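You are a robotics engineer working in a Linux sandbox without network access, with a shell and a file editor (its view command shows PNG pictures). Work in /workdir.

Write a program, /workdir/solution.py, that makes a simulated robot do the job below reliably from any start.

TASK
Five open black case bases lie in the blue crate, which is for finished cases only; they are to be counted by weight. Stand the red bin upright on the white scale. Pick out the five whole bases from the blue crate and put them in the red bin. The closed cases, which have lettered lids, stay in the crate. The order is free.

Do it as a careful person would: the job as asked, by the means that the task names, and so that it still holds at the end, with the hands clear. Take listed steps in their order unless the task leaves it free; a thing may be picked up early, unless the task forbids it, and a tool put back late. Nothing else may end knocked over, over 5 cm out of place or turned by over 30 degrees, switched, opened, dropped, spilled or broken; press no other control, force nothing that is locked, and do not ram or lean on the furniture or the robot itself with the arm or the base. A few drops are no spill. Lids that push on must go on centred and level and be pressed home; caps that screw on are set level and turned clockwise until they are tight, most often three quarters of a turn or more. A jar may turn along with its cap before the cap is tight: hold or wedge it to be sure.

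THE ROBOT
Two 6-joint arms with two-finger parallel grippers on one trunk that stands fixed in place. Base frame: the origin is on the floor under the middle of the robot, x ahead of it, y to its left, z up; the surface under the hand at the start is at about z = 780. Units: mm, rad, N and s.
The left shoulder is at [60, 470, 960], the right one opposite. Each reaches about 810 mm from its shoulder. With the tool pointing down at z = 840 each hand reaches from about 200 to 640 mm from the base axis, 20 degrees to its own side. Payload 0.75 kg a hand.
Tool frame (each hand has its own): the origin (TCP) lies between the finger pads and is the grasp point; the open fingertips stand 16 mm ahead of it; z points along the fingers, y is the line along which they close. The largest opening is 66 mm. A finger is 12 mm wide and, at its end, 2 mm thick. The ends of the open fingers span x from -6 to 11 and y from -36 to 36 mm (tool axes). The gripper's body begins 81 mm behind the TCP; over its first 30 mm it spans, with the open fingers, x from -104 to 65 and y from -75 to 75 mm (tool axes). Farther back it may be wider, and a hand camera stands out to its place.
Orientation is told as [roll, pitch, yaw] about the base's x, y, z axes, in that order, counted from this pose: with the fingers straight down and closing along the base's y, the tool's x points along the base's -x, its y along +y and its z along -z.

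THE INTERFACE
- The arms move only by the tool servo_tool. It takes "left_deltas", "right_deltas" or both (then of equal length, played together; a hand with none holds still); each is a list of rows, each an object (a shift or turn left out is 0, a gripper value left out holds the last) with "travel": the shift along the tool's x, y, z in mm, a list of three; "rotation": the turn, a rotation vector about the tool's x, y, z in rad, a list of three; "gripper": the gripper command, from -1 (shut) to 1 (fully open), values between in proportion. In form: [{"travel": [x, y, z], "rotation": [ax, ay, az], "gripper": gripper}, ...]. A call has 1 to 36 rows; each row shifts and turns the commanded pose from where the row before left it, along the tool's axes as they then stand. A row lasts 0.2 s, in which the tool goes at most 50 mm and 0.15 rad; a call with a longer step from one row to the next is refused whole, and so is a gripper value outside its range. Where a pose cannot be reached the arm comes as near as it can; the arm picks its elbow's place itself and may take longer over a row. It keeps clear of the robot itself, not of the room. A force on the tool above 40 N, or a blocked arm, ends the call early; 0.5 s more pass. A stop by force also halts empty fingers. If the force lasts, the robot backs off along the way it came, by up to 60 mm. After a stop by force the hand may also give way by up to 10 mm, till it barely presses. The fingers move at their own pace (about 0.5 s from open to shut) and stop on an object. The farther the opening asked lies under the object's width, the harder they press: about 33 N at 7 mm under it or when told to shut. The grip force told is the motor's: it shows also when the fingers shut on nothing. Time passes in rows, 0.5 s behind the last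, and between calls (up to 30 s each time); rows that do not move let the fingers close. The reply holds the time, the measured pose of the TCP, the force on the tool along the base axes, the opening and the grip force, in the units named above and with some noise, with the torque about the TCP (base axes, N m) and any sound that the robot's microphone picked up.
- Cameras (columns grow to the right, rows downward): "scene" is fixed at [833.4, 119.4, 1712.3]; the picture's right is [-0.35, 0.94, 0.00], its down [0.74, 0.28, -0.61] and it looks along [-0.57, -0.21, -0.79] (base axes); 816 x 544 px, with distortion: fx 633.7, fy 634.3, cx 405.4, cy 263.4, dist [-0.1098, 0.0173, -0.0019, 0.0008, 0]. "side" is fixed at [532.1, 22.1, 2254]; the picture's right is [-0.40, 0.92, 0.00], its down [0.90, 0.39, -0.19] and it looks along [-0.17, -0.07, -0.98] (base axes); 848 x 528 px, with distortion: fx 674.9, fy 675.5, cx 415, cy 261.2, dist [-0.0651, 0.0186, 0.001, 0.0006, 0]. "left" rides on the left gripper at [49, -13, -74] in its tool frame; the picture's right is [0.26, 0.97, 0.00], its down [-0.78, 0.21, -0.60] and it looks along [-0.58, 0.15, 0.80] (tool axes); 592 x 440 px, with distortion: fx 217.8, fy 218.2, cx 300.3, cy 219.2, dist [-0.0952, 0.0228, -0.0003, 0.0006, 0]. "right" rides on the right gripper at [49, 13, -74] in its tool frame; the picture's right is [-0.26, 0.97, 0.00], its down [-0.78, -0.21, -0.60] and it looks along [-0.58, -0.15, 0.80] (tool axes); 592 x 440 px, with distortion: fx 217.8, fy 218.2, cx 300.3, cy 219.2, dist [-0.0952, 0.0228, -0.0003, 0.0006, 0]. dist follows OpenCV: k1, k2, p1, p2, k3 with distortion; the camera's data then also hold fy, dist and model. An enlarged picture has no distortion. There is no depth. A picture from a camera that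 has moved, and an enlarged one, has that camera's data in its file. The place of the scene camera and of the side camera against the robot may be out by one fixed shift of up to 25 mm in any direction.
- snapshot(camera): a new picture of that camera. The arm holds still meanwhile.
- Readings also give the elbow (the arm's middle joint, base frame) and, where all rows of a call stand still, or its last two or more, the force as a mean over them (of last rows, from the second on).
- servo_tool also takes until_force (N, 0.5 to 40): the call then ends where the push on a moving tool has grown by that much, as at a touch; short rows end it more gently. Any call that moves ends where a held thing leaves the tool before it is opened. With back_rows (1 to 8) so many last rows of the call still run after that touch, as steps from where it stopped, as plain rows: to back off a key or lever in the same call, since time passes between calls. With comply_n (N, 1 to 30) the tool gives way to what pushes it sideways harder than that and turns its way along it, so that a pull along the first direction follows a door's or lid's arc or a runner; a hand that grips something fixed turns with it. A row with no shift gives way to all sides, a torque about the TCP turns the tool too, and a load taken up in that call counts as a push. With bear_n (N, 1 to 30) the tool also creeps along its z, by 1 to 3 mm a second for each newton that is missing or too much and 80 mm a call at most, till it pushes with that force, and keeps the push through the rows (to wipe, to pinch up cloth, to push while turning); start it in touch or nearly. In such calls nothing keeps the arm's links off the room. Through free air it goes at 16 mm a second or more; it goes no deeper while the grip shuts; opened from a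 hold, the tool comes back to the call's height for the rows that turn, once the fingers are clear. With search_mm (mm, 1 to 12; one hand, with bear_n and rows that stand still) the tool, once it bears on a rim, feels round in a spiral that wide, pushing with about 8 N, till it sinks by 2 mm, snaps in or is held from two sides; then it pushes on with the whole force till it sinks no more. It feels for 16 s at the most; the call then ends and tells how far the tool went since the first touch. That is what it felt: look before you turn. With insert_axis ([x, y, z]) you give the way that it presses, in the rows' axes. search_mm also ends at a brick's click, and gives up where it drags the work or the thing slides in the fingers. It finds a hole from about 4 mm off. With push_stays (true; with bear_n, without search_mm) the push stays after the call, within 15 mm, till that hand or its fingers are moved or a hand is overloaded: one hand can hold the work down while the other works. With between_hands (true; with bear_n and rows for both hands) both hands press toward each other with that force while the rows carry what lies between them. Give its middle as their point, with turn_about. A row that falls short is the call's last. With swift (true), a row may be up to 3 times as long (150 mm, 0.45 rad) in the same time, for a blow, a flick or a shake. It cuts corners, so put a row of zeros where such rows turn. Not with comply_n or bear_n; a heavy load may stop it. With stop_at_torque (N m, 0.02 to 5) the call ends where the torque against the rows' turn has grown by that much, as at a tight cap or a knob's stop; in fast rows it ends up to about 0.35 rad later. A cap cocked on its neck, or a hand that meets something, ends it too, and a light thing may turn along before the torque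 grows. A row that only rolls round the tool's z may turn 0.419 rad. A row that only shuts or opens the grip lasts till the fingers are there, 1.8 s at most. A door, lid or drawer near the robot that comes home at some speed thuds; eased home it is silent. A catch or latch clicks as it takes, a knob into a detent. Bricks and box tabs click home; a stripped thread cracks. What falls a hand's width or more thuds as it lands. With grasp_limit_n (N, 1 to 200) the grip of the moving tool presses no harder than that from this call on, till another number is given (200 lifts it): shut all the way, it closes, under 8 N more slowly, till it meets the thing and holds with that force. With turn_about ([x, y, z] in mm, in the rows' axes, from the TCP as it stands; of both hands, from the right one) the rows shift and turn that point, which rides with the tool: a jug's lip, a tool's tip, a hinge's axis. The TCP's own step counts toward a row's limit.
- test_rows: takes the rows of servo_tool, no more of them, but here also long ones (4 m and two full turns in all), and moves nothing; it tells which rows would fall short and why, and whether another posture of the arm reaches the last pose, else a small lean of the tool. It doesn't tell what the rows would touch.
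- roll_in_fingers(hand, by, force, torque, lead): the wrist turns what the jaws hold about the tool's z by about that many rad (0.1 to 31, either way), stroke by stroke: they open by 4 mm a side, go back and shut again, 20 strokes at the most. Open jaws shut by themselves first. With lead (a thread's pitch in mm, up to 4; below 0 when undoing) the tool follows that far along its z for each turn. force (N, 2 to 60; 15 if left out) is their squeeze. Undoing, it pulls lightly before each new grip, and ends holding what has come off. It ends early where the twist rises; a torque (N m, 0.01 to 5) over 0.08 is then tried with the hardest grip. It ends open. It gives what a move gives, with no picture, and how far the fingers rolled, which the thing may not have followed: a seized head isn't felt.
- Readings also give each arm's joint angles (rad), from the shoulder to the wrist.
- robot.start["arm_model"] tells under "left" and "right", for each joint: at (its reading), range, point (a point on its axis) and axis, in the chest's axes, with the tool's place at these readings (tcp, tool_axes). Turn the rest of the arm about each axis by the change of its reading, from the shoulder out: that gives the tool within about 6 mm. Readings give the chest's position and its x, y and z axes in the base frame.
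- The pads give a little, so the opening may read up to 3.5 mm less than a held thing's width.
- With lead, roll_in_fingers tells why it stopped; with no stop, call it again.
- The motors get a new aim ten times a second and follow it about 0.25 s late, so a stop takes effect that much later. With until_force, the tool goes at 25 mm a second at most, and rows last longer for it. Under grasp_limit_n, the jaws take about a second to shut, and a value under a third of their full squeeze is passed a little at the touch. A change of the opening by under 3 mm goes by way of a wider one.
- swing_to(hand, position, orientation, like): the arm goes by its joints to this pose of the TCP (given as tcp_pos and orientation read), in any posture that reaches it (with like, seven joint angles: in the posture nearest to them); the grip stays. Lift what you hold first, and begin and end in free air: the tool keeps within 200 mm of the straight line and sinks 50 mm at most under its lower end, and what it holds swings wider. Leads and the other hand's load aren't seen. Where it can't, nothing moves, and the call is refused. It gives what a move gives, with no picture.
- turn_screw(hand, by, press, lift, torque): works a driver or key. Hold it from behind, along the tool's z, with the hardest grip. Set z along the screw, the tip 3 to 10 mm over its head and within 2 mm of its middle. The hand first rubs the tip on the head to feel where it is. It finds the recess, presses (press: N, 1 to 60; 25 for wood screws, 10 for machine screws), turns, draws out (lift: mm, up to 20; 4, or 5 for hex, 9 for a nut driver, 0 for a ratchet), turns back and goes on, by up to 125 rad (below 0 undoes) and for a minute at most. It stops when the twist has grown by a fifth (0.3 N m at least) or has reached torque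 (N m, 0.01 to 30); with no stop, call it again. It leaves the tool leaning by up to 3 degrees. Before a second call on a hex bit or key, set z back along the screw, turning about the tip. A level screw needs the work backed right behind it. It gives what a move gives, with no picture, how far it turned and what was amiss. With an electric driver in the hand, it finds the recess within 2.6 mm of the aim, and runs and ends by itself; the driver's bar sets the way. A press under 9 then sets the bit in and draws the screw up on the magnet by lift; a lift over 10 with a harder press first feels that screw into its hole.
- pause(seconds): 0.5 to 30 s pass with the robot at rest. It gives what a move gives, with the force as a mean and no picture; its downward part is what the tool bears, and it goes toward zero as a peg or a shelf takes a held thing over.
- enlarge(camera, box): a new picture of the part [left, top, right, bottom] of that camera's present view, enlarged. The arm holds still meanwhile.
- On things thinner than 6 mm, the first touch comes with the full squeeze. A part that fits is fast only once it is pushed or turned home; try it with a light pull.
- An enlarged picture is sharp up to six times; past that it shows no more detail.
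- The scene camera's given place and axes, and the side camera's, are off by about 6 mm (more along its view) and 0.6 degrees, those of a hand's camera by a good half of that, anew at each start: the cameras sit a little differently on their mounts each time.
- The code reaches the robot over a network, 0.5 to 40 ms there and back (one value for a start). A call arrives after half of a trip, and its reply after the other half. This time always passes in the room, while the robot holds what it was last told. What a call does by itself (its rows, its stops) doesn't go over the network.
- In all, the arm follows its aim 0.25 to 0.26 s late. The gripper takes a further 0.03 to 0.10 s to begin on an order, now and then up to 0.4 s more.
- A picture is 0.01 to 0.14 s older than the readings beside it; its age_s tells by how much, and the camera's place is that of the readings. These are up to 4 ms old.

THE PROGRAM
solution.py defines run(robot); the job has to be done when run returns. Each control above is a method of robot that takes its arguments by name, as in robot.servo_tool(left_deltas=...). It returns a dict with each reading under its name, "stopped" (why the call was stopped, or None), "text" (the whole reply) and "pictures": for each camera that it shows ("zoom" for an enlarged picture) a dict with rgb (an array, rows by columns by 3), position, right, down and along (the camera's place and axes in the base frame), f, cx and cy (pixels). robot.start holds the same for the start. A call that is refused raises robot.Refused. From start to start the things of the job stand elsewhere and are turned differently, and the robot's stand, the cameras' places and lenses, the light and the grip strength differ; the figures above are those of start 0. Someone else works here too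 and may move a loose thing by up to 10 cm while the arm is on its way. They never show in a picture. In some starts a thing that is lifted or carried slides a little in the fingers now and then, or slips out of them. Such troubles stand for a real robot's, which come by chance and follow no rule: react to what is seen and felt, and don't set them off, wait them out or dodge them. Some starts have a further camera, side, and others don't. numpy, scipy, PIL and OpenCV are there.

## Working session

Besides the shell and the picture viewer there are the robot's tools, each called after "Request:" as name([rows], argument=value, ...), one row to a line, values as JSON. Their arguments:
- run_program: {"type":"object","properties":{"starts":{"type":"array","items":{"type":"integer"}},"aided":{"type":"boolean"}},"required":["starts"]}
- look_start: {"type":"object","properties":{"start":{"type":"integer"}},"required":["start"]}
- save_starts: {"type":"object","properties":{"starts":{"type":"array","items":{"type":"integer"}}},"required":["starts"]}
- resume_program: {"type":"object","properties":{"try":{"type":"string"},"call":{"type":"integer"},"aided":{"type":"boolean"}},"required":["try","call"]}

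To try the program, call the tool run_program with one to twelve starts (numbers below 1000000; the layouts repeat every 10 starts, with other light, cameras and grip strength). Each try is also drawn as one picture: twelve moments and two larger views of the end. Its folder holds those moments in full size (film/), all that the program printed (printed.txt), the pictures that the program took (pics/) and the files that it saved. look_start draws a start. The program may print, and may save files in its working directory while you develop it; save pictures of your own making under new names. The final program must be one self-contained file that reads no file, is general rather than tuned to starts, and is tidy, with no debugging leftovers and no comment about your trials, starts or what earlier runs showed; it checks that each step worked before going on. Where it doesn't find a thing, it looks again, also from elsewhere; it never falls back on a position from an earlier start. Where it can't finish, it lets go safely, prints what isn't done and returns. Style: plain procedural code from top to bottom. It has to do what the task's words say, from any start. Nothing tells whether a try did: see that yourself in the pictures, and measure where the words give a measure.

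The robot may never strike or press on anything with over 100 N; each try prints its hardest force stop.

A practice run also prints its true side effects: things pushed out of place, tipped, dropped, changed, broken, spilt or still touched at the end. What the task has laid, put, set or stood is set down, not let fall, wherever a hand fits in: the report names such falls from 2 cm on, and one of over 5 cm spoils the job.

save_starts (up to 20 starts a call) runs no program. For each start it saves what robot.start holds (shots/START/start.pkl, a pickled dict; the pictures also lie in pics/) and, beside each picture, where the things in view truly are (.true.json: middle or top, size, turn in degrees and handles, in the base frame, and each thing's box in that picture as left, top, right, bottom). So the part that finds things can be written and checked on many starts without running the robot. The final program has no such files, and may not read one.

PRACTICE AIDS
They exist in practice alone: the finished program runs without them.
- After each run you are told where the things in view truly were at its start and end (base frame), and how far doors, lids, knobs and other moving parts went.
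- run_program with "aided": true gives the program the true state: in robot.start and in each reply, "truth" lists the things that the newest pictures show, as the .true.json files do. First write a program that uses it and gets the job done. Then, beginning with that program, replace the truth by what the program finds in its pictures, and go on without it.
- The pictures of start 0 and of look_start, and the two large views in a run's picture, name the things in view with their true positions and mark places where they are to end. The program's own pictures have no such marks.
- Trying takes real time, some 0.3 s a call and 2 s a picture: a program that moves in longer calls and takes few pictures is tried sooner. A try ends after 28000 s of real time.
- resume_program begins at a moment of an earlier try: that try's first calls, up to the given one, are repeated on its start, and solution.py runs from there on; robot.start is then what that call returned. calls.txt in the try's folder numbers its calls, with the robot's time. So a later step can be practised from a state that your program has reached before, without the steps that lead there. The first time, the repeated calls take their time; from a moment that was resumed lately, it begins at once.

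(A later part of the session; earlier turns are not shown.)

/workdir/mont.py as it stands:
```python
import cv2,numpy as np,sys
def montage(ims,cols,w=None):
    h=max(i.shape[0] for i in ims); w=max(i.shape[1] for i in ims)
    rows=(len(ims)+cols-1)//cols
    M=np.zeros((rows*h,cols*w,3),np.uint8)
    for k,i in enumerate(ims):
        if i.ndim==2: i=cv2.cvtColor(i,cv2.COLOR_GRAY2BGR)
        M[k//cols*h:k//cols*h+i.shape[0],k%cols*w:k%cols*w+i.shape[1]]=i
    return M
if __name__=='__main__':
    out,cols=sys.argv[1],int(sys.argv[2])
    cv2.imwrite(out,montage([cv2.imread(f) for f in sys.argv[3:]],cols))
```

```bash
mkdir -p /workdir/src && cd /workdir/src && cat > a_geometry.py <<'E'
"""Stand the red bin on the scale and move the five open case bases from the crate into it.

Lengths are in mm, angles in rad, poses are 4x4 matrices in the base frame.  The arms' readings
are some degrees off, so every picture also corrects a model of their errors, and all moves are
made with the corrected poses.
"""
import itertools

import cv2
import numpy as np
from scipy.ndimage import map_coordinates
from scipy.optimize import minimize
from scipy.spatial import ConvexHull
from scipy.spatial.transform import Rotation

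TABLE = 780.0
JOINTS = [0, 1, 3, 4, 5, 6]
DOWN = np.diag([-1.0, 1.0, -1.0])
S = {}


class Trouble(Exception):
    """A step that could not be done."""


# ---------------------------------------------------------------- geometry

def frame(position=(0, 0, 0), turn=(0, 0, 0)):
    T = np.eye(4)
    T[:3, :3] = cv2.Rodrigues(np.array(turn, float))[0]
    T[:3, 3] = position
    return T


def flat(x, y, z, yaw):
    return frame((x, y, z), (0, 0, yaw))


def inverse(T):
    return np.linalg.inv(T)


def carry(T, points):
    return np.asarray(points, float) @ T[:3, :3].T + T[:3, 3]


def turn_of(T):
    return Rotation.from_matrix(T[:3, :3]).as_rotvec()


def yaw_of(T):
    return np.arctan2(T[1, 0] - T[0, 1], T[0, 0] + T[1, 1])


def tilt_of(T):
    return np.arccos(np.clip(T[2, 2], -1, 1))


def wrap(angle):
    return (angle + np.pi) % (2 * np.pi) - np.pi


def corners(xs, ys, zs):
    return np.array(list(itertools.product(xs, ys, zs)), float)


def ring(half_x, half_y, z, radius, steps=2):
    """The corner points of a level rectangle with rounded corners."""
    arc = np.linspace(0, np.pi / 2, steps)
    quarter = np.c_[half_x - radius * (1 - np.cos(arc)), half_y - radius * (1 - np.sin(arc)), np.full(steps, z)]
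    return np.concatenate([quarter * sign for sign in corners((1, -1), (1, -1), (1,))])


def solid(*points):
    """The convex hull of the points: its corners, its planes, and its edges with their two planes."""
    points = np.concatenate(points)
    hull = ConvexHull(points)
    planes, plane_of = np.unique(hull.equations.round(5) + 0.0, axis=0, return_inverse=True)
    plane_of = plane_of.ravel()
    edges = [[*np.delete(hull.simplices[i], k), plane_of[i], plane_of[j]]
             for i, near in enumerate(hull.neighbors) for k, j in enumerate(near) if plane_of[i] < plane_of[j]]
    return {'points': points, 'planes': planes, 'edges': np.array(edges)}


def along_edges(part, edges, spacing):
    """Evenly spread points on these edges of a solid, with the edges' directions."""
    points, ways = [np.zeros((0, 3))], [np.zeros((0, 3))]
    for a, b in part['points'][edges[:, :2]]:
        length = np.linalg.norm(b - a)
        count = max(1, round(length / spacing))
        points.append(a + np.outer((np.arange(count) + 0.5) / count, b - a))
        ways.append(np.tile((b - a) / length, (count, 1)))
    return np.concatenate(points), np.concatenate(ways)


def first_hit(parts, eye, points):
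    """At what share of the way from the eye to each point the ray first meets one of the solids."""
    first = np.full(len(points), np.inf)
    for part in parts:
        slope = (points - eye) @ part['planes'][:, :3].T + 1e-9
        share = -(part['planes'] @ [*eye, 1]) / slope
        enter = np.where(slope < 0, share, 0).max(1)
        leave = np.where(slope > 0, share, np.inf).min(1)
        first = np.where(enter < leave, np.minimum(first, enter), first)
    return first


def gaps(parts, points):
    """Each point's distance from the nearest of the solids; below zero inside one."""
    return np.min([(points @ part['planes'][:, :3].T + part['planes'][:, 3]).max(1) for part in parts], axis=0)


# ---------------------------------------------------------------- shapes, each about the middle of its underside

CRATE_FLOOR, CRATE_TOP = 12.0, 170.0
SCALE_TOP = 18.0
PAN, TARE = np.array([0, 18, SCALE_TOP]), np.array([55, -86, SCALE_TOP])
BIN_FLOOR, BIN_TOP = 9.0, 125.0
BASE_HEIGHT = 22.0
RIM = np.array([59.5, 37.0])

crate_hull = np.concatenate([ring(150, 200, 0, 9), ring(150, 200, 167, 9), ring(147, 197, 170, 8)])
SHAPES = {
    'crate': [solid(corners((-140, 140), (-190, 190), (0, CRATE_FLOOR)))]
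    + [solid(crate_hull[sign * crate_hull[:, 0] > 0], corners((sign * 138,), (-191, 191), (0, 170))) for sign in (1, -1)]
    + [solid(crate_hull[sign * crate_hull[:, 1] > 0], corners((-141, 141), (sign * 188,), (0, 170))) for sign in (1, -1)],
    'scale': [solid(ring(85, 110, SCALE_TOP, 20, 4), ring(85, 110, SCALE_TOP - 4, 20, 4))],
    # The bin's low front is at its -y end.
    'bin': [solid(corners((-70, 70), (-111, 111), (0,)), corners((-71, 71), (-113, 113), (70,))),
            solid(corners((-70, 70), (108, 111), (0,)), corners((-74.5, 74.5), (112, 117), (BIN_TOP,)))]
    + [solid(corners((sign * 66, sign * 70), (-111, 111), (0,)), corners((sign * 70, sign * 74.5), (-117, 117), (BIN_TOP,)))
       for sign in (1, -1)],
    'base': [solid(corners((-62.5, 62.5), (-40, 40), (0,)), corners((-60, 60), (-37.5, 37.5), (BASE_HEIGHT,)))],
}
FINGER = [-20.0, 20.0, 3.0, 30.0, -6.0, 6.0, 2.0]


def finger_shape(opening):
    """The wedges of the two fingers, in the tool frame."""
    return [solid((corners(FINGER[4:6], (0, FINGER[6]), (16,)) + [0, opening / 2, 0]) * [1, sign, 1],
                  (corners(FINGER[:2], FINGER[2:4], (-47,)) + [0, opening / 2, 0]) * [1, sign, 1]) for sign in (1, -1)]


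def knuckle_shape(opening):
    """The thick upper parts of the two fingers, in the tool frame."""
    return [solid((corners((-24, 34), (-8, 55), (-40, -60)) + [0, opening / 2, 0]) * [1, sign, 1]) for sign in (1, -1)]


E
cat > b_model.py <<'E'
# ---------------------------------------------------------------- what is known: arms' errors and things' poses

def begin(robot):
    """Set up the estimate: a vector of small errors with its covariance."""
    arm = [0.03] * 6 + [0.001, 0.002, 0.003, 0.01, 0.02, 0.001] + [0.003] * 6 + [2.5] * 3 + [0.005] * 3
    fixed = [12.0] * 3 + [0.008] * 3
    spreads = {'left': arm, 'right': arm, 'scene': fixed, 'side': fixed, **{thing: [1.0] * 6 for thing in SHAPES}}
    ends = np.cumsum([len(spread) for spread in spreads.values()])
    S.clear()
    S.update(robot=robot, places={}, arms={}, mounts={}, errors=np.zeros(ends[-1]),
             covariance=np.diag(np.concatenate(list(spreads.values())) ** 2),
             slots={name: np.arange(end - len(spread), end) for (name, spread), end in zip(spreads.items(), ends)})
    take_readings(robot.start)
    for hand in ('left', 'right'):
        S['mounts'][hand] = inverse(S['arms'][hand]['tool']) @ given_place(robot.start['pictures'][hand])


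def given_place(picture):
    T = frame(picture['position'])
    T[:3, :3] = Rotation.from_matrix(np.c_[picture['right'], picture['down'], picture['along']]).as_matrix()
    return T


def turn_joints(arm, angles):
    """The arm as it stands when its joints have turned on by these angles."""
    T = np.eye(4)
    axes, points = [], []
    for axis, point, angle in zip(arm['axes'], arm['points'], angles):
        axes.append(T[:3, :3] @ axis)
        points.append(carry(T, point))
        step = frame(point, axis * angle)
        step[:3, 3] -= step[:3, :3] @ point
        T = T @ step
    return {'axes': np.array(axes), 'points': np.array(points), 'tool': T @ arm['tool'], 'angles': arm['angles'] + angles}


def take_readings(reply):
    """Note where the arms read now. The small part of their errors that depends on the posture fades as they move."""
    S['reply'] = reply
    for hand in ('left', 'right'):
        model = S['robot'].start['arm_model'][hand]
        axes = np.array(model['axis'])[JOINTS]
        home = {'axes': axes / np.linalg.norm(axes, axis=1)[:, None], 'tool': np.eye(4), 'angles': np.array(model['at'])[JOINTS],
                'points': np.array(model['point'])[JOINTS] + reply['chest position']}
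        arm = turn_joints(home, np.array(reply[hand + '_joint angles'])[JOINTS] - home['angles'])
        arm['tool'] = frame(reply[hand + '_tcp_pos'])
        arm['tool'][:3, :3] = Rotation.from_euler('xyz', reply[hand + '_orientation']).as_matrix() @ DOWN
        kept = np.exp(-np.linalg.norm(arm['angles'] - S['arms'].get(hand, arm)['angles']) / 0.6)
        local = S['slots'][hand][12:18]
        S['errors'][local] *= kept
        S['covariance'][local] *= kept
        S['covariance'][:, local] *= kept
        S['covariance'][local, local] += 0.003 ** 2 * (1 - kept ** 2)
        S['arms'][hand] = arm


def joint_errors(hand, arm, errors):
    """By how much the joints differ from their readings: an offset, a sag under the links' weight and a local part."""
    at = arm['points']
    weights = np.array([7.7, 3.1, 4.0, 1.2, 5.9]) / 1000
    centres = np.array([0.3 * at[1] + 0.7 * at[2], (at[2] + at[3]) / 2, 0.4 * at[3] + 0.6 * at[4], (at[4] + at[5]) / 2,
                        carry(arm['tool'], (-24, 0, -95))])
    levers = np.array([weights[max(0, j - 1):] @ (centres[max(0, j - 1):] - at[j]) for j in range(6)])
    torques = levers[:, 0] * arm['axes'][:, 1] - levers[:, 1] * arm['axes'][:, 0]
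    own = errors[S['slots'][hand]]
    return own[:6] + (own[6:12] + [0, 0.003, 0.003, 0.01, 0.02, 0]) * torques + own[12:18]


def pose(name, errors=None):
    """The best estimate of the true pose of a hand's tool or of a thing."""
    errors = S['errors'] if errors is None else errors
    if name in S['arms']:
        return turn_joints(S['arms'][name], joint_errors(name, S['arms'][name], errors))['tool']
    own = errors[S['slots'][name]]
    holder, place = S['places'][name]
    return (pose(holder, errors) @ place if holder else place) @ frame(own[:3], own[3:])


def camera_pose(picture, errors=None):
    errors = S['errors'] if errors is None else errors
    camera = picture['camera']
    own = errors[S['slots'][camera][-6:]]
    place = pose(camera, errors) @ S['mounts'][camera] if camera in S['arms'] else given_place(picture)
    return place @ frame(own[:3], own[3:])


def suppose(thing, T, shift, yaw, lift=1.0, tilt=0.002, holder=None):
    """Take the thing to be at T give or take so much, riding with the holder if there is one."""
    slot = S['slots'][thing]
    S['places'][thing] = (holder, inverse(pose(holder)) @ T if holder else T)
    S['errors'][slot] = 0
    S['covariance'][slot] = 0
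    S['covariance'][:, slot] = 0
    S['covariance'][slot, slot] = np.array([shift, shift, lift, tilt, tilt, yaw]) ** 2


def project(picture, view, points):
    """The pixels of points, given the pose of their frame in the camera's frame."""
    seen = carry(view, points)
    return seen[:, :2] / np.maximum(seen[:, 2:], 1.0) * picture['f'] + [picture['cx'], picture['cy']]


def view_of(picture, name, errors=None):
    return inverse(camera_pose(picture, errors)) @ pose(name, errors)


def fit_marks(picture, marks, prior, tolerance):
    """Correct the estimate so that the things' edge points fall on the lines where the picture shows them."""
    names = {picture['camera'], *marks} | {S['places'][name][0] for name in marks if name in S['places']} - {None}
    active = np.concatenate([S['slots'][name] for name in sorted(names)])
    noise = np.concatenate([mark['noise'] for mark in marks.values()])
    stiffness = np.linalg.inv(prior['covariance'])

    def misses(errors):
        return np.concatenate([((project(picture, view_of(picture, name, errors), mark['points']) - mark['pixels'])
                                * mark['normals']).sum(1) for name, mark in marks.items()])

    miss = misses(S['errors'])
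    slopes = np.zeros((len(miss), len(S['errors'])))
    for index in active:
        slopes[:, index] = (misses(S['errors'] + 1e-5 * (np.arange(len(S['errors'])) == index)) - miss) / 1e-5
    for _ in range(4):
        weights = 1 / (1 + (miss / tolerance) ** 2) / noise ** 2
        S['covariance'] = np.linalg.inv(stiffness + slopes.T @ (weights[:, None] * slopes))
        S['errors'] = S['errors'] - S['covariance'] @ (slopes.T @ (weights * miss) + stiffness @ (S['errors'] - prior['errors']))
        miss = misses(S['errors'])


E
cat > c_vision.py <<'E'
# ---------------------------------------------------------------- pictures

def look(camera, points=None):
    """An undistorted picture, enlarged on the points if any are given."""
    if camera in S['arms']:
        take_readings(S['robot'].pause(seconds=0.8))
    whole = {**S['robot'].start['pictures'][camera], 'camera': camera}
    size = np.array(whole['rgb'].shape[1::-1])
    low, high = np.zeros(2), size
    if points is not None:
        seen = carry(inverse(camera_pose(whole)), points)
        rays = np.c_[np.clip(seen[:, :2] / np.maximum(seen[:, 2:], 1.0), -1.5, 1.5), np.ones(len(seen))]
        lens = np.array([[whole['f'], 0, whole['cx']], [0, whole['f'], whole['cy']], [0, 0, 1]])
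        pixels = cv2.projectPoints(rays, np.zeros(3), np.zeros(3), lens, np.array(whole.get('dist', [0] * 5), float))[0][:, 0]
        low = np.clip(pixels.min(0), 0, size - 80)
        high = np.clip(pixels.max(0), low + 80, size)
    reply = S['robot'].enlarge(camera=camera, box=[int(v) for v in (*low, *high)])
    return {**reply['pictures']['zoom'], 'camera': camera}


def around(thing, margin):
    """The corners of a box round the thing."""
    points = np.concatenate([part['points'] for part in SHAPES[thing]])
    return carry(pose(thing), corners(*zip(points.min(0) - [margin, margin, 0], points.max(0) + [margin, margin, 0])))


def colour(picture, name):
    """For each pixel, how well it matches the colour of this thing or of the fingers, from 0 to 1."""
    rgb = cv2.GaussianBlur(picture['rgb'].astype(np.float32), (0, 0), 0.7)
    r, g, b = rgb.transpose(2, 0, 1)
    if name == 'crate':
        return np.clip((b - 0.6 * r - 0.4 * g - 4) / 42, 0, 1)
    if name == 'bin':
        return np.clip(((r - np.maximum(g, b)) / (r + 25) - 0.15) / 0.25, 0, 1)
    if name == 'scale':
        return np.clip((rgb.min(2) / np.percentile(rgb.min(2), 99) - 0.55) / 0.35, 0, 1)
    return np.clip((150 - rgb.max(2)) / 80, 0, 1)


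def hidden(picture, name, points):
    """Which of the points, given in a thing's frame, lie outside the picture or behind something else that is known."""
    view = view_of(picture, name)
    pixels = project(picture, view, points)
    result = (carry(view, points)[:, 2] < 30) | (pixels < 2).any(1) | (pixels > np.array(picture['rgb'].shape[1::-1]) - 3).any(1)
    others = {thing: SHAPES[thing] for thing in S['places'] if thing != name}
    if picture['camera'] in S['arms']:
        opening = S['reply'][picture['camera'] + '_grip_width']
        others[picture['camera']] = knuckle_shape(opening) + ([] if name in S['arms'] else finger_shape(opening))
    for other, parts in others.items():
        back = inverse(view_of(picture, other))
        padded = [{'planes': part['planes'] - [0, 0, 0, 2]} for part in parts]
        result |= first_hit(padded, back[:3, 3], carry(back @ view, points)) < 0.96
    return result


def outline(picture, name):
    """Points on the outline of a thing or of a hand's fingers, and the outward direction at each."""
    eye = inverse(view_of(picture, name))[:3, 3]
    parts = finger_shape(S['reply'][name + '_grip_width']) if name in S['arms'] else SHAPES[name]
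    found = []
    for part in parts:
        facing = part['planes'] @ [*eye, 1] > 0
        rim = part['edges'][facing[part['edges'][:, 2]] != facing[part['edges'][:, 3]]]
        points, ways = along_edges(part, rim, 0.7 if name in S['arms'] else 4.0)
        out = np.cross(ways, points - eye)
        out *= (np.sign(((points - part['points'].mean(0)) * out).sum(1)) / np.linalg.norm(out, axis=1))[:, None]
        keep = np.isinf(first_hit(parts, eye, points + 0.5 * out)) & ((points[:, 2] > -8) | (name not in S['arms']))
        found.append(np.c_[points, ways, out][keep])
    return np.split(np.concatenate(found), 3, axis=1)


def rim_line(picture, name):
    """Points on the rim of a base, and the outward direction at each."""
    ends = np.array([[1, 1], [-1, 1], [-1, -1], [1, -1]]) * RIM
    rim = {'points': np.c_[ends, np.full(4, BASE_HEIGHT)]}
    points, ways = along_edges(rim, np.array([[0, 1], [1, 2], [2, 3], [3, 0]]), 2.0)
    return points, ways, np.cross(ways, [0, 0, 1])


def brightness(picture):
    return np.log(cv2.GaussianBlur(picture['rgb'].min(2).astype(np.float32), (0, 0), 0.7) + 12)


def find_marks(picture, name, reach):
    """Look across each edge of the thing, up to reach mm to both sides, for where the picture shows that edge."""
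    points, ways, out = (rim_line if name == 'base' else outline)(picture, name)
    keep = ~hidden(picture, name, points)
    points, ways, out = points[keep], ways[keep], out[keep]
    view = view_of(picture, name)
    pixels = project(picture, view, points)
    normals = (project(picture, view, points + 0.1 * ways) - pixels) @ [[0, 1], [-1, 0]]
    normals *= (np.sign(((project(picture, view, points + 0.1 * out) - pixels) * normals).sum(1))
                / (np.linalg.norm(normals, axis=1) + 1e-9))[:, None]
    per_mm = picture['f'] / carry(view, points)[:, 2]
    radius = np.clip(reach * per_mm, 3, 60)[:, None]
    steps = np.arange(64, -64.1, -0.5)
    steps = steps[abs(steps) <= radius.max(initial=3) + 4]
    samples = pixels[:, None] + steps[:, None] * normals[:, None]
    if name == 'base':
        profile = map_coordinates(brightness(picture), samples.T[::-1], order=1, mode='nearest').T
        strength = 2 * (profile[:, 6:-6] - np.maximum(profile[:, :-12], profile[:, 12:]))
    else:
        profile = map_coordinates(colour(picture, name), samples.T[::-1], order=1, mode='nearest').T
        profile = np.maximum.accumulate(profile * (abs(steps) <= radius + 4), axis=1)
        strength = (profile[:, 12:] - profile[:, :-12]) * 0.5 + (profile[:, 8:-4] - profile[:, 4:-8]) * 0.5
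    steps = steps[6:-6]
    strength = np.clip(strength, 0, 1.5) * (abs(steps) <= radius)
    best = (strength * (1 - 0.3 * abs(steps) / radius)).argmax(1)
    peak = strength[np.arange(len(best)), best]
    weights = np.clip(strength - 0.5 * peak[:, None], 0, None) * (abs(steps - steps[best, None]) < 3)
    offsets = (weights * steps).sum(1) / (weights.sum(1) + 1e-9)
    good = peak > 0.35
    noise = np.hypot(1.5, per_mm * {'left': 0.5, 'right': 0.5, 'base': 1.0}.get(name, 4.0))
    return {'points': points[good], 'pixels': (pixels + offsets[:, None] * normals)[good], 'normals': normals[good],
            'noise': noise[good], 'close': (good & (abs(offsets) < np.maximum(1.5, 1.5 * per_mm))).sum(), 'count': len(points),
            'radius': np.median(radius) if len(radius) else 3}


def observe(picture, reaches, need=0.5):
    """Fit things to a picture, each searched for up to so many mm from where it is supposed to be.

    A thing counts only if enough of its edges are found. The names of those that count are returned."""
    prior = {'errors': S['errors'].copy(), 'covariance': S['covariance'].copy()}
    for shrink in (1, 0.7, 0.4, 0.2, 0.1, 0.05):
        marks = {name: find_marks(picture, name, max(reach * shrink, min(reach, 2))) for name, reach in reaches.items()}
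        if sum(len(mark['points']) for mark in marks.values()) > 10:
            fit_marks(picture, marks, prior, min(mark['radius'] for mark in marks.values()) / 3)
    marks = {name: find_marks(picture, name, 2) for name in reaches}
    seen = {name: reaches[name] for name, mark in marks.items() if mark['close'] > max(20, need * mark['count'])}
    if len(seen) == len(reaches):
        return list(seen)
    S.update(prior)
    return observe(picture, seen, need) if seen else []


def from_above(picture, image, z, low, high, cell):
    """The image as it lies on the level plane at height z, between two corners; rows run along y, columns along x."""
    lens = np.array([[picture['f'], 0, picture['cx']], [0, picture['f'], picture['cy']], [0, 0, 1]])
    plane = np.array([[cell, 0, low[0]], [0, cell, low[1]], [0, 0, z], [0, 0, 1]])
    size = tuple(int(v) for v in (np.array(high) - low) / cell)
    return cv2.warpPerspective(np.float32(image), lens @ inverse(camera_pose(picture))[:3] @ plane, size,
                               flags=cv2.INTER_LINEAR | cv2.WARP_INVERSE_MAP)


def covered(picture, names):
    """The pixels that these known things, and the fingers in a hand's picture, may cover."""
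    mask = np.zeros(picture['rgb'].shape[:2], np.uint8)
    shapes = {name: SHAPES[name] for name in names if name in S['places']}
    if picture['camera'] in S['arms']:
        opening = S['reply'][picture['camera'] + '_grip_width']
        shapes[picture['camera']] = finger_shape(opening) + knuckle_shape(opening)
    for name, parts in shapes.items():
        for part in parts:
            pixels = np.clip(project(picture, view_of(picture, name), part['points']), -20000, 20000)
            cv2.fillConvexPoly(mask, cv2.convexHull(np.int32(pixels)), 1)
    return mask > 0


def search(picture, thing, z, centre, half):
    """The upright pose near the centre in which the thing's shape best covers its colour, and a score of up to 1."""
    cell, size = 4.0, 150
    match = colour(picture, thing)
    evidence = np.where(match > 0.5, 1.0, np.where(picture['rgb'].max(2) < 50, 0.0, -1.0))
    evidence[covered(picture, ['crate'] if thing != 'crate' else []) & (match <= 0.5)] = 0
    level = z + max(part['points'][:, 2].max() for part in SHAPES[thing]) * 0.6
    low = np.array(centre) - half - size * cell / 2
    evidence = from_above(picture, evidence, level, low, 2 * np.array(centre) - low, cell)
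    eye = camera_pose(picture)[:3, 3]
    best = (0.0, flat(*centre, z, 0))
    for _ in range(3):
        spot = best[1][:2, 3]
        tries = []
        for yaw in np.arange(0, 2 * np.pi if thing == 'bin' else np.pi, np.pi / 24):
            template = np.zeros((size, size), np.float32)
            for part in SHAPES[thing]:
                rays = carry(flat(*spot, z, yaw), part['points']) - eye
                shadow = (eye + rays * (level - eye[2]) / rays[:, 2:])[:, :2]
                cv2.fillConvexPoly(template, cv2.convexHull(np.int32((shadow - spot) / cell + size / 2 + 0.5)), 1)
            wider = cv2.dilate(template, np.ones((11, 11)))
            scores = cv2.matchTemplate(evidence, 2 * template - wider, cv2.TM_CCORR)
            _, score, _, where = cv2.minMaxLoc(scores)
            tries.append((score / wider.sum(), flat(*(low + (np.array(where) + size / 2) * cell), z, yaw)))
        best = max(tries, key=lambda one: one[0])
    return best[1], best[0]


E
cd /workdir && cat > build.sh <<'E'
#!/bin/bash
cd /workdir; cat src/[a-z]_*.py > sol.py; if [ -n "$1" ]; then cat sol.py "$@" > solution.py; else cp sol.py solution.py; fi
E
chmod +x build.sh; cat src/[a-z]_*.py > sol.py
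cat > off.py <<'E'
# offline helpers: replay run-009 pictures
import pickle,json,types,numpy as np,cv2
import sol
from sol import *
from mont import montage
np.set_printoptions(precision=2,suppress=True,linewidth=170)
def start(s):
    st=pickle.load(open(f'shots/{s}/start.pkl','rb')); begin(types.SimpleNamespace(start=st)); return st
def undist(c,cam):
    c=dict(c,camera=cam)
    if 'dist' in c:
        K=np.array([[c['f'],0,c['cx']],[0,c['fy'],c['cy']],[0,0,1]]); K2=K.copy(); K2[1,1]=c['f']
        c['rgb']=cv2.undistort(c['rgb'],K,np.array(c['dist']),None,K2)
    return c
def load(s,n,run='009'):
    D=pickle.load(open(f'runs/{run}_start{s}/{n}.pkl','rb')); take_readings(D)
    return undist(D['pic'],'left' if 'L' in n else 'right')
def truth(s):
    th={}
    for c in ['scene','side','left','right']:
        for o in json.load(open(f'shots/{s}/pics/000_{c}.true.json'))['things']: th[o['name'],tuple(o.get('centre',o.get('top')))]=o
    out={'bases':[]}
    for o in th.values():
        if o['name']=='finished case crate': out['crate']=flat(*o['centre'][:2],780,np.radians(o['yaw']+90))
        if o['name']=='scale': out['scale']=flat(*o['centre'][:2],780,np.radians(o['yaw']))
        if o['name']=='parts bin':
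            d=np.array(o['handles'][0])-o['centre']; out['bin']=flat(*o['centre'][:2],780,np.arctan2(d[1],d[0])+np.pi/2)
        if o['name']=='case base': out['bases'].append(flat(*o['centre'][:2],o['centre'][2]-11,np.radians(o['yaw'])))
    return out
def v6(T): return np.r_[T[:3,3],np.degrees(turn_of(T))]
def draw(pic,names,g=0.7):
    im=(255*(pic['rgb'][...,::-1]/255.)**g).astype(np.uint8).copy()
    m=covered(pic,[]); im[m]=im[m]*0.8+np.array([40,0,0])
    for n in names:
        P=(rim_line if n=='base' else outline)(pic,n)[0]; h=hidden(pic,n,P)
        for u,hh in zip(project(pic,view_of(pic,n),P),h):
            if abs(u).max()<5000: cv2.circle(im,(int(round(u[0])),int(round(u[1]))),0 if n in('left','right') else 1,(0,128,255) if hh else (0,255,0),-1)
    return im
E
cat > t1.py <<'E'
from off import *
import time
ims=[]
for s in range(20):
    st=start(s); tr=truth(s)
    for cam in ('scene','side'):
        start(s); pic=undist(st['pictures'][cam],cam); o=f'{s} {cam:5s}'; t=time.time()
        for th in ('crate','scale','bin'):
            T,sc=search(pic,th,TABLE,(400,0),np.array([200,600])); suppose(th,T,20,0.1)
            ok=observe(pic,{th:15})
            d=v6(inverse(tr[th])@pose(th)); m=find_marks(pic,th,2)
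            o+=f' | {th} {sc:.2f} {d[0]:4.0f} {d[1]:4.0f} {d[5]:6.1f} {m["close"]/m["count"]:.2f}'
        print(o,round(time.time()-t,1))
        if s in(1,6,13): ims.append(draw(pic,['crate','scale','bin']))
cv2.imwrite('v/a.png',montage(ims,2))
E
python3 t1.py
```

```text
0 scene | crate 0.46  -22   12   -0.5 0.91 | scale 0.75  -23   12   -0.3 1.00 | bin 0.83  -26    7   -0.6 0.71 1.8
0 side  | crate 0.32  -21    3   -0.1 0.92 | scale 0.62  -24    5   -0.4 0.93 | bin 0.83  -25    0   -0.7 0.64 1.9
1 scene | crate 0.33   13   -9    0.1 1.00 | scale 0.54   17   -4    0.2 0.72 | bin 0.83   -2  -20    0.5 0.94 1.8
1 side  | crate 0.49   10  -11   -0.1 0.96 | scale 0.71    9  -14   -0.2 0.90 | bin 0.86  -14  -11   -0.1 0.86 1.7
2 scene | crate 0.33   -8    2    0.1 0.86 | scale 0.44   -4    5    0.1 0.68 | bin 0.79  -10    2    0.5 0.87 1.7
2 side  | crate 0.45   -5   16   -0.2 0.98 | scale 0.82   -6   12   -0.3 1.00 | bin 0.85  -13   -2   -0.5 0.67 1.7
3 scene | crate 0.23   18   -5    0.2 0.78 | scale 0.39   22   -3    0.4 0.66 | bin 0.88   26    0   -0.0 0.95 1.6
3 side  | crate 0.40   12   -8   -0.3 0.97 | scale 0.76    9   -8   -0.4 0.88 | bin 0.82   13   -7   -0.3 0.54 1.6
4 scene | crate 0.64   19    2   -0.6 0.94 | scale 0.79   17   -4   -0.5 0.99 | bin 0.87   20   -6    0.2 0.74 1.8
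4 side  | crate 0.42   20   -3    0.6 0.95 | scale 0.79   22   -2    0.3 0.99 | bin 0.87   24   -5    0.2 0.95 1.7
5 scene | crate 0.36   16    6    0.1 0.99 | scale 0.65   18    6    0.1 1.00 | bin 0.91   10  -18    0.2 0.97 2.0
5 side  | crate 0.50   13    6   -0.2 0.97 | scale 0.84    9    5   -0.5 1.00 | bin 0.93    7   -6   -0.2 0.96 1.6
6 scene | crate 0.40   21   -6   -0.5 0.86 | scale 0.58   18   -3   -0.2 0.80 | bin 0.82    2   19   -0.4 0.94 2.0
6 side  | crate 0.47   10   -1    0.0 0.97 | scale 0.60    8   -3    0.3 0.74 | bin 0.68    9    9   -4.5 0.44 2.1
7 scene | crate 0.28   13    1   -0.6 0.75 | scale 0.42   10    4   -0.7 0.65 | bin 0.86   -2   -6    0.9 1.00 1.9
7 side  | crate 0.52   24  -13   -0.1 0.96 | scale 0.81   25  -17   -0.1 1.00 | bin 0.88  -28   -6   -0.2 0.79 2.0
8 scene | crate 0.40   12   -2   -0.2 0.87 | scale 0.59   12    2   -0.0 0.77 | bin 0.83    4  -13    0.3 1.00 1.7
8 side  | crate 0.46   25   -6   -0.2 0.88 | scale 0.59   25   -9   -0.2 0.90 | bin 0.87   -4  -25   -0.8 0.93 1.7
9 scene | crate 0.56  -15    6   -0.3 0.98 | scale 0.82  -14    2   -0.3 1.00 | bin 0.86  -10    9    0.1 0.78 2.3
9 side  | crate 0.36  -18   -1   -0.3 0.94 | scale 0.64  -22   -3   -0.5 0.95 | bin 0.86  -23    9   -0.3 0.73 2.3
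10 scene | crate 0.48   25  -16   -0.3 0.90 | scale 0.59   28  -13   -0.3 0.73 | bin 0.84   30    8   -0.2 0.81 2.5
10 side  | crate 0.33    2  -22   -0.2 0.88 | scale 0.69   -1  -22   -0.6 0.80 | bin 0.92    6  -16   -0.6 0.63 2.5
11 scene | crate 0.31   -9   11   -0.2 0.85 | scale 0.54   -8   16   -0.5 0.73 | bin 0.82   23    4    0.0 0.99 2.4
11 side  | crate 0.35   -7  -10   -0.1 0.96 | scale 0.75   -7  -10   -0.2 1.00 | bin 0.81   -9   12    0.5 0.75 2.2
12 scene | crate 0.42    0    1   -0.0 0.80 | scale 0.41    1    4    0.1 0.67 | bin 0.83   -5    3    0.1 0.95 2.5
12 side  | crate 0.53    9    7    0.2 0.83 | scale 0.66   11    5    0.7 0.89 | bin 0.65   -9   16   -0.1 0.85 2.5
13 scene | crate 0.58    9    3   -0.0 0.99 | scale 0.82   11   -4    0.0 1.00 | bin 0.89   16   -0    0.5 0.89 2.3
13 side  | crate 0.47   13   16   -0.2 0.99 | scale 0.83   12   19   -0.2 0.90 | bin 0.82   12   22   -0.4 0.76 1.8
14 scene | crate 0.32   11  -19    0.7 0.85 | scale 0.45   16  -17    0.6 0.68 | bin 0.83   18  -17    1.4 0.91 1.8
14 side  | crate 0.31   18  -19    0.2 0.90 | scale 0.75   21  -19    0.1 1.00 | bin 0.82   19  -19    0.6 0.86 1.7
15 scene | crate 0.50    6    3   -0.8 0.97 | scale 0.81    4   -1   -0.8 1.00 | bin 0.82    1   -1   -0.3 0.82 1.6
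15 side  | crate 0.29   25   -5   -0.1 0.90 | scale 0.78   26   -6   -0.1 1.00 | bin 0.91    4  -28    0.1 0.96 1.6
16 scene | crate 0.51  -10    3    0.3 0.85 | scale 0.47   -5    8    0.1 0.70 | bin 0.83   -9   -2    0.0 0.91 2.1
16 side  | crate 0.46   -9    3   -0.1 0.95 | scale 0.78  -11    6   -0.4 0.97 | bin 0.62   -6  -12   -0.0 0.64 1.9
17 scene | crate 0.48   -2  -13   -0.7 0.92 | scale 0.74   -4  -13   -0.5 1.00 | bin 0.81   -6    9   -0.2 0.76 1.6
17 side  | crate 0.43    0   -6   -0.0 0.97 | scale 0.72   -1   -4    0.0 0.85 | bin 0.82   -4    4    0.3 0.66 1.6
18 scene | crate 0.58   16  -12   -0.5 0.99 | scale 0.81   13  -16   -0.5 1.00 | bin 0.81  -13  -14   -0.5 0.70 1.7
18 side  | crate 0.45   -5  -11    0.0 0.98 | scale 0.74   -6  -12    0.2 0.91 | bin 0.78   -7    5    0.1 0.83 1.8
19 scene | crate 0.57    2  -13   -0.5 1.00 | scale 0.78    1  -18   -0.3 1.00 | bin 0.84   -1  -15    0.2 0.75 2.3
19 side  | crate 0.20   -3  -17    0.2 0.92 | scale 0.71   -5  -15   -0.6 0.90 | bin 0.80   -7  -18   -0.0 0.64 2.2
```

```bash
cd /workdir && cat > t2.py <<'E'
from off import *
from scipy.optimize import least_squares
sol.FINGER[:]=[-20,25,3,30,-6,6,2]
def sd(poly,u):
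    h=ConvexHull(poly); return (u@h.equations[:,:2].T+h.equations[:,2]).max(1)
data=[]
for i,s in enumerate((0,2,4,7,13,19)):
  for j,(h,H) in enumerate((('right','R'),('left','L'))):
    for k in (0,1):
        start(s); pic=load(s,f'F{H}z{k}'); 
        F=colour(pic,h) if h=='right' else None
        data.append((2*i+j,h,pic,S['reply'][h+'_grip_width'],S['mounts'][h].copy(),s,k))
def polys(g,m,d):
    sol.FINGER[:]=g; view=inverse(d[4]@frame(m[:3],m[3:]/200))
    return [project(d[2],view,p['points']) for p in finger_shape(d[3])]
def marks(g,m,d,reach):
    sol.FINGER[:]=g; start(d[5]); load(d[5],f'F{d[1][0].upper()}z{d[6]}'); S['errors'][S['slots'][d[1]][-6:]]=np.r_[m[:3],m[3:]/200]
    return find_marks(d[2],d[1],reach)['pixels']
R=[d for d in data if d[1]=='right']
x=np.r_[sol.FINGER,np.zeros(36)]
for reach in (8,6,4,2,1,0.6):
    U=[marks(x[:7],x[7+3*d[0]:13+3*d[0]],d,reach) for d in R]
    def f(x):
        return np.concatenate([np.min([sd(p,u) for p in polys(x[:7],x[7+3*d[0]:13+3*d[0]],d)],0) for d,u in zip(R,U)]+[x[7:]/2*np.tile([1,1,1,2,2,2],6)*.5,(x[4:7]-[-6,6,2])*[3,3,1],[(x[4]+x[5])*30,(x[2]-3)*.1]])
    r=least_squares(f,x,loss='soft_l1',f_scale=reach,max_nfev=12); x=r.x
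    print(reach,x[:7],np.median(abs(r.fun)),sum(map(len,U)))
print(x[7:].reshape(-1,6))
ims=[]
for d in R[:6]:
    im=d[2]['rgb'][...,::-1].copy()
    for p in polys(x[:7],x[7+3*d[0]:13+3*d[0]],d): cv2.polylines(im,[cv2.convexHull(np.int32(p+.5))],True,(0,255,0))
    ims.append(im)
cv2.imwrite('v/a.png',montage(ims,3))
E
time python3 t2.py
```

```text
8 [-23.98  26.11   4.62   4.22  -4.96   4.96   1.35] 0.6136388013286762 1167
6 [-23.17  21.99  16.37   3.4   -4.93   4.93   1.39] 0.3301797390159251 1155
4 [-25.7   22.56  12.77   4.87  -4.92   4.92   1.58] 0.2882803638681253 1087
2 [-24.11  20.38  20.14   4.11  -4.96   4.96   1.52] 0.2138421829376398 936
1 [-24.73  19.82  21.41   4.64  -4.96   4.96   1.55] 0.1695095228446064 1040
0.6 [-24.32  19.45  22.66   4.46  -4.97   4.97   1.55] 0.16690279328215674 981
[[ 0.64 -0.38  1.87  1.45  1.8   0.54]
 [ 0.51  2.58  3.17  1.17  0.6   2.37]
 [-1.06  6.08  1.23  0.03  0.61  1.2 ]
 [ 1.48  4.35 -0.43 -1.04  1.25  0.85]
 [ 1.41  7.2  -0.94 -1.62 -0.02 -0.2 ]
 [ 0.57  2.52  6.05 -0.53  0.51  0.72]]
real	0m43.057s
user	0m46.652s
sys	0m0.880s
```

View /workdir/v/a.png

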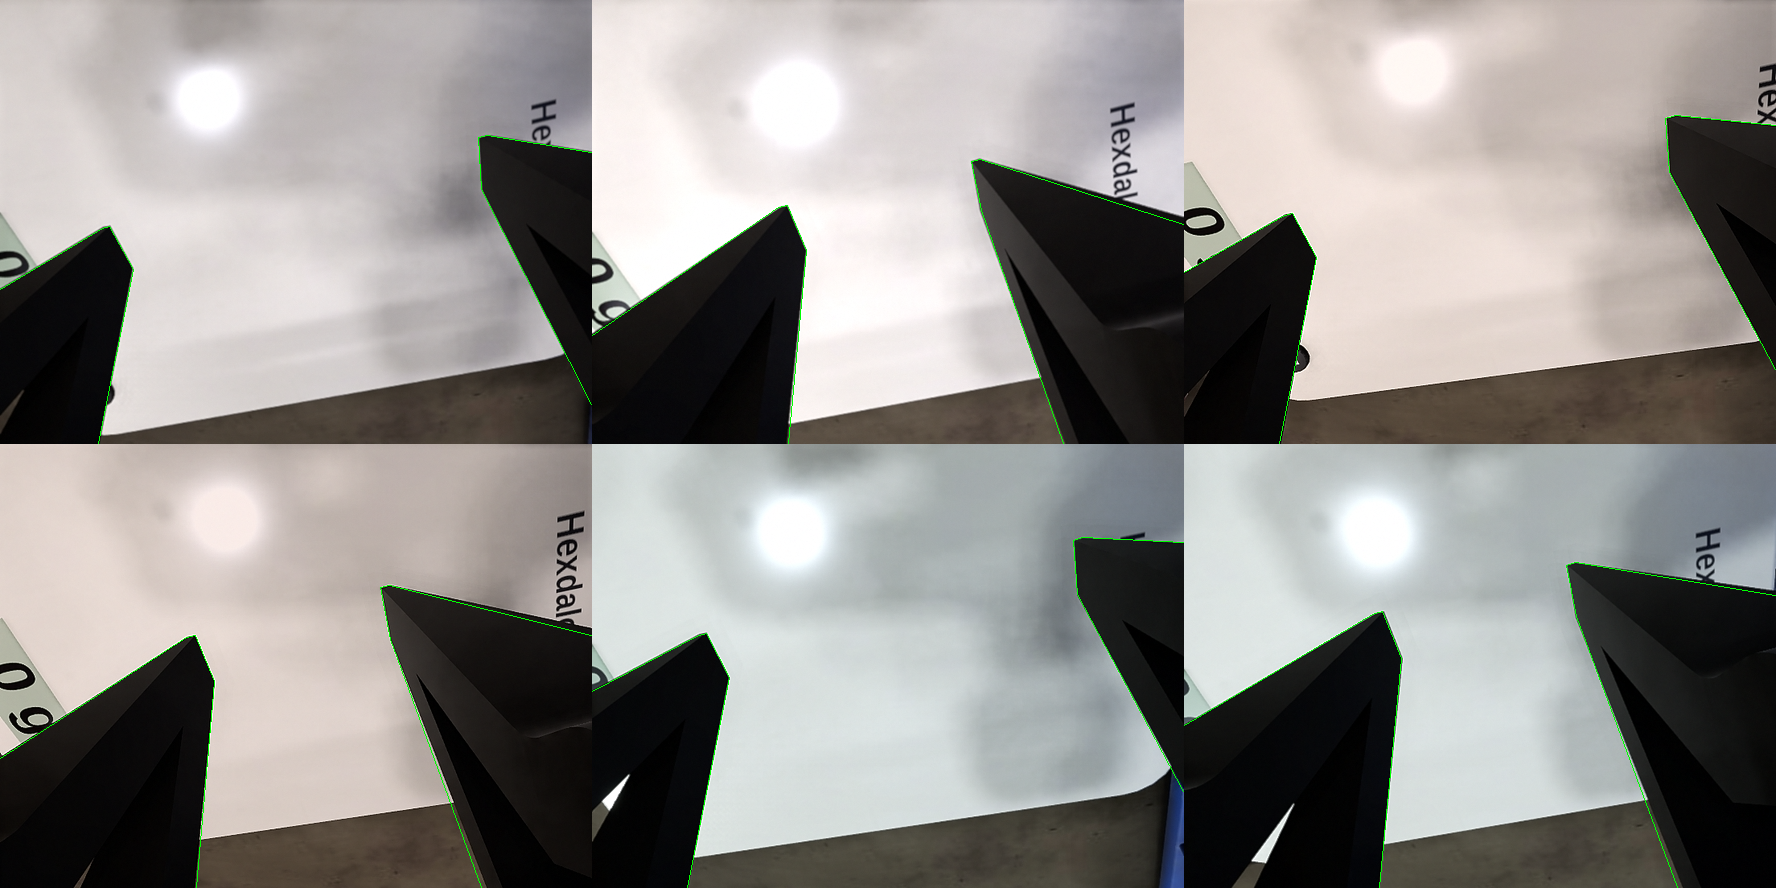

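```bash
cd /workdir && python3 - <<'E'
import re
p='src/a_geometry.py'; s=open(p).read()
s=s.replace("FINGER = [-20.0, 20.0, 3.0, 30.0, -6.0, 6.0, 2.0]\n","")
s=s.replace('''    return [solid((corners(FINGER[4:6], (0, FINGER[6]), (16,)) + [0, opening / 2, 0]) * [1, sign, 1],
                  (corners(FINGER[:2], FINGER[2:4], (-47,)) + [0, opening / 2, 0]) * [1, sign, 1]) for sign in (1, -1)]''',
'''    wedge = np.r_[corners((-2.2, 7.8), (0, 1.55), (16,)), corners((-21.5, 22.3), (4.5, 22.7), (-47,))]
    return [solid((wedge + [0, opening / 2, 0]) * [1, sign, 1]) for sign in (1, -1)]''')
open(p,'w').write(s)
p='src/c_vision.py'; s=open(p).read()
s=s.replace('''    if name == 'scale':
        return np.clip((rgb.min(2) / np.percentile(rgb.min(2), 99) - 0.55) / 0.35, 0, 1)
    return np.clip((150 - rgb.max(2)) / 80, 0, 1)
''','''    return np.clip((rgb.min(2) / np.percentile(rgb.min(2), 99) - 0.55) / 0.35, 0, 1)
''').replace("of this thing or of the fingers, from","of the crate, the bin or the scale, from")
s=s.replace('''def brightness(picture):
    return np.log(cv2.GaussianBlur(picture['rgb'].min(2).astype(np.float32), (0, 0), 0.7) + 12)
''','''def brightness(grey):
    return np.log(cv2.GaussianBlur(grey.astype(np.float32), (0, 0), 0.7) + 12)
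''')
s=s.replace('''    samples = pixels[:, None] + steps[:, None] * normals[:, None]
    if name == 'base':
        profile = map_coordinates(brightness(picture), samples.T[::-1], order=1, mode='nearest').T
        strength = 2 * (profile[:, 6:-6] - np.maximum(profile[:, :-12], profile[:, 12:]))
    else:
        profile = map_coordinates(colour(picture, name), samples.T[::-1], order=1, mode='nearest').T
        profile''','''    samples = (pixels[:, None] + steps[:, None] * normals[:, None]).T[::-1]
    if name == 'base':
        profile = map_coordinates(brightness(picture['rgb'].min(2)), samples, order=1, mode='nearest').T
        strength = 2 * (profile[:, 6:-6] - np.maximum(profile[:, :-12], profile[:, 12:]))
    elif name in S['arms']:
        profile = map_coordinates(brightness(picture['rgb'].max(2)), samples, order=1, mode='nearest').T
        strength = profile[:, 2:-10] - profile[:, 10:-2]
    else:
        profile = map_coordinates(colour(picture, name), samples, order=1, mode='nearest').T
        profile''')
open(p,'w').write(s)
E
cat src/[a-z]_*.py > sol.py
cat > t3.py <<'E'
from off import *
ims=[]
for s in (0,2,4,7,13,19):
  o=''
  for h,H in (('left','L'),('right','R')):
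    for k in (0,1):
        start(s); pic=load(s,f'F{H}z{k}'); ok=observe(pic,{h:8}); m=find_marks(pic,h,2)
        o+=f" {H}{k} {S['errors'][S['slots'][h][-6:-3]].round(1)} {m['close']/m['count']:.2f}"
  print(s,o)
for s in (0,2,4,7,13,19):
    st=start(s); tr=truth(s); pic=undist(st['pictures']['scene'],'scene')
    for th in ('crate','scale','bin'):
        T,sc=search(pic,th,TABLE,(400,0),np.array([200,600])); suppose(th,T,30,0.1); observe(pic,{th:15})
    for n in ('FRz0','FLz1','SR0','SR1','SR2','SL0','SL1','SL2','SL3','FL0'):
        pic=load(s,n); h=pic['camera']; T0=pose(h)
        ok=observe(pic,{h:8} if 'z' in n else {'crate':45,'scale':45,'bin':45})
        if 'z' not in n:
            rel=[v6(inverse(inverse(tr['crate'])@tr[t])@inverse(pose('crate'))@pose(t))[[0,1,2,5]].round(1) for t in ('scale','bin')]
            if s in (0,13): print(s,n,ok,v6(inverse(T0)@pose(h)).round(1),*rel,[round(m['close']/max(1,m['count']),2) for m in [find_marks(pic,t,2) for t in ('crate','scale','bin')]])
        if s==2 and n in('SR0','SR1','SR2','SL0','SL2','FL0'): ims.append(draw(pic,['crate','scale','bin',h]))
    print(s,v6(inverse(tr['crate'])@pose('crate')).round(1),*rel,np.degrees(S['errors'][:6]).round(1),np.degrees(S['errors'][24:30]).round(1))
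cv2.imwrite('v/a.png',montage(ims,3))
E
time python3 t3.py
```

```text
0  L0 [ 2.1  1.6 -2.3] 1.00 L1 [ 2.2  1.4 -1.6] 1.00 R0 [ 0.8 -3.3  0.7] 1.00 R1 [ 1.1 -3.2 -1. ] 1.00
2  L0 [ 0.8 -0.5 -8.6] 0.97 L1 [ 2.7 -1.7 -0.8] 1.00 R0 [ 0.1 -0.2  1.8] 0.99 R1 [ 0.3 -0.3  0.8] 1.00
4  L0 [-2.5 -1.6  4.2] 1.00 L1 [-3.2 -1.   0.5] 1.00 R0 [-1.4  3.6  0. ] 1.00 R1 [-1.4  3.5 -0.3] 1.00
7  L0 [ 0.4 -0.2  3.6] 0.99 L1 [-0.1  0.2  1.2] 0.99 R0 [ 1.4  2.4 -1.8] 1.00 R1 [0.8 2.  0.5] 1.00
13  L0 [1.  4.  2.5] 1.00 L1 [0.4 4.3 0. ] 1.00 R0 [ 0.6  5.4 -2.1] 1.00 R1 [0.2 4.9 0.2] 1.00
19  L0 [-0.5 -2.2  0.7] 0.76 L1 [ 0.5 -1.9  1.5] 1.00 R0 [0.  0.5 4.7] 1.00 R1 [0.9 1.1 0.4] 1.00
0 SR0 ['scale', 'bin'] [ 9.   4.9 -9.9 -1.8 -0.8 -0.2] [5.3 1.8 0.3 0.7] [ 8.   7.2  1.5 -0. ] [np.float64(0.0), np.float64(1.0), np.float64(0.75)]
0 SR1 ['scale', 'bin'] [ 7.9 -0.1  7.1  0.  -0.1  0.1] [5.4 1.5 0.3 0.7] [8.  6.9 1.7 0.2] [np.float64(0.0), np.float64(0.84), np.float64(0.66)]
0 SR2 ['crate', 'scale', 'bin'] [-1.8  0.3  1.1 -0.5  0.3 -0.1] [ 1.9  0.3 -3.1  0.7] [ 4.8  4.1 -1.   0.1] [np.float64(0.86), np.float64(1.0), np.float64(0.85)]
0 SL0 ['crate'] [11.3  6.1 -6.5 -0.6  1.2  0.8] [ 1.9  0.3 -3.   0.7] [ 4.7  4.1 -1.   0.1] [np.float64(0.93), np.float64(0.0), np.float64(0.0)]
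0 SL1 ['crate'] [-1.2  0.7 -1.3 -0.3 -0.8  0.1] [ 1.8  0.5 -3.   0.6] [ 4.4  4.1 -0.9  0.1] [np.float64(0.99), np.float64(0.0), np.float64(0.0)]
0 SL2 ['crate', 'scale', 'bin'] [-1.3 -1.6 -2.2 -0.8 -0.6  0.1] [ 1.4  0.9 -2.9  0.5] [ 3.   4.1 -1.8 -0.1] [np.float64(1.0), np.float64(1.0), np.float64(0.94)]
0 SL3 ['crate', 'scale', 'bin'] [ 1.6 -0.4 -0.3 -0.2  0.1 -0. ] [ 1.5  1.  -3.   0.6] [ 2.7  4.2 -2.  -0. ] [np.float64(0.84), np.float64(1.0), np.float64(0.99)]
0 FL0 ['crate', 'scale', 'bin'] [-1.7 -1.5 -2.4 -0.2 -0.4 -0.2] [ 1.7  1.5 -3.1  0.5] [ 2.1  4.4 -2.2 -0.1] [np.float64(0.71), np.float64(1.0), np.float64(0.9)]
0 [-12.    1.7   1.8  -0.   -0.   -0.3] [ 1.7  1.5 -3.1  0.5] [ 2.1  4.4 -2.2 -0.1] [ 0.8 -1.5  0.7 -0.2  0.9 -0.1] [ 0.7 -1.9  1.7  0.6 -1.2  1.2]
2 [ 1.8 -5.5  1.4 -0.  -0.  -0.7] [ 0.8  2.1 -2.9  0.1] [-2.2  3.2 -1.7  0.3] [-0.7 -1.1  0.4  4.1 -2.6  6.1] [-0.2  0.3 -0.2 -2.6  0.8  0.7]
4 [-0.9 -0.3  2.2 -0.2  0.  -0.6] [ 1.7 -2.  -4.3  0.4] [ 3.3 -3.7 -4.8  0.5] [-0.1 -0.8  0.2  1.9 -1.5 -1.4] [ 0.2 -0.7  0.7 -0.5 -1.2 -1. ]
7 [-1.8 -1.2  1.3 -0.1  0.  -0.8] [-0.6  1.7 -3.4  0.2] [ 2.6 -3.5 -1.3  1.4] [ 2.4  0.3 -0.4 -4.7 -1.6 -2. ] [-2.2 -1.3  0.7  5.2  1.   0.1]
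13 SR0 ['crate', 'scale', 'bin'] [  7.4  -0.4 -13.6  -2.7   0.6  -0.8] [ 5.3 -4.3 -1.3  0.8] [ 9.5 -4.9  0.6  0.5] [np.float64(0.88), np.float64(0.97), np.float64(0.54)]
13 SR1 [] [ 0.  0.  0. -0. -0.  0.] [ 5.3 -4.3 -1.3  0.8] [ 9.5 -4.9  0.6  0.5] [np.float64(0.44), np.float64(0.0), np.float64(0.14)]
13 SR2 ['crate', 'scale', 'bin'] [-3.3  2.3  2.8 -1.2 -1.1  0.4] [ 3.  -3.3 -3.1  0.6] [ 7.  -3.8 -1.7  0.3] [np.float64(0.92), np.float64(1.0), np.float64(0.82)]
13 SL0 ['crate', 'scale'] [  8.    5.6 -28.8  -1.5  -2.8  -1.6] [ 2.9 -3.3 -3.1  0.5] [ 6.7 -3.7 -1.8  0.3] [np.float64(0.81), np.float64(1.0), np.float64(0.0)]
13 SL1 ['crate'] [-2.3 -2.1  5.2 -0.1 -0.2 -0.7] [ 2.9 -3.2 -3.3  0.6] [ 6.7 -3.7 -2.   0.3] [np.float64(0.8), np.float64(0.0), np.float64(0.0)]
13 SL2 ['crate', 'scale', 'bin'] [-6.3  4.5  3.9 -1.5  0.3  0. ] [ 2.5 -2.8 -3.8  0.5] [ 5.9 -3.3 -2.7  0.4] [np.float64(0.76), np.float64(1.0), np.float64(0.93)]
13 SL3 ['crate', 'scale', 'bin'] [ 3.1  3.   4.5 -0.2 -0.1  0.4] [ 2.4 -2.8 -3.8  0.4] [ 5.9 -3.3 -3.   0.3] [np.float64(1.0), np.float64(1.0), np.float64(0.94)]
13 FL0 ['crate', 'scale', 'bin'] [-1.4  1.5 -1.5 -0.4 -0.5 -0.1] [ 2.2 -2.2 -4.2  0.3] [ 5.2 -2.6 -3.7  0.3] [np.float64(0.71), np.float64(1.0), np.float64(0.79)]
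13 [ 8.1  2.9  2.1 -0.1  0.  -0.4] [ 2.2 -2.2 -4.2  0.3] [ 5.2 -2.6 -3.7  0.3] [ 0.5  0.2 -1.  -2.3 -2.2  1.5] [-2.6 -0.1 -1.5  4.   1.3 -0.8]
19 [-5.2  0.8  2.2 -0.1  0.1 -0.7] [ 1.5 -1.  -4.4  0.5] [ 3.8 -2.2 -3.5  0.4] [ 1.3 -0.  -0.2 -2.8 -0.1 -2.4] [ 0.1 -0.6  0.7 -0.4 -0.1 -0.6]
real	1m23.930s
user	1m59.437s
sys	0m0.767s
```

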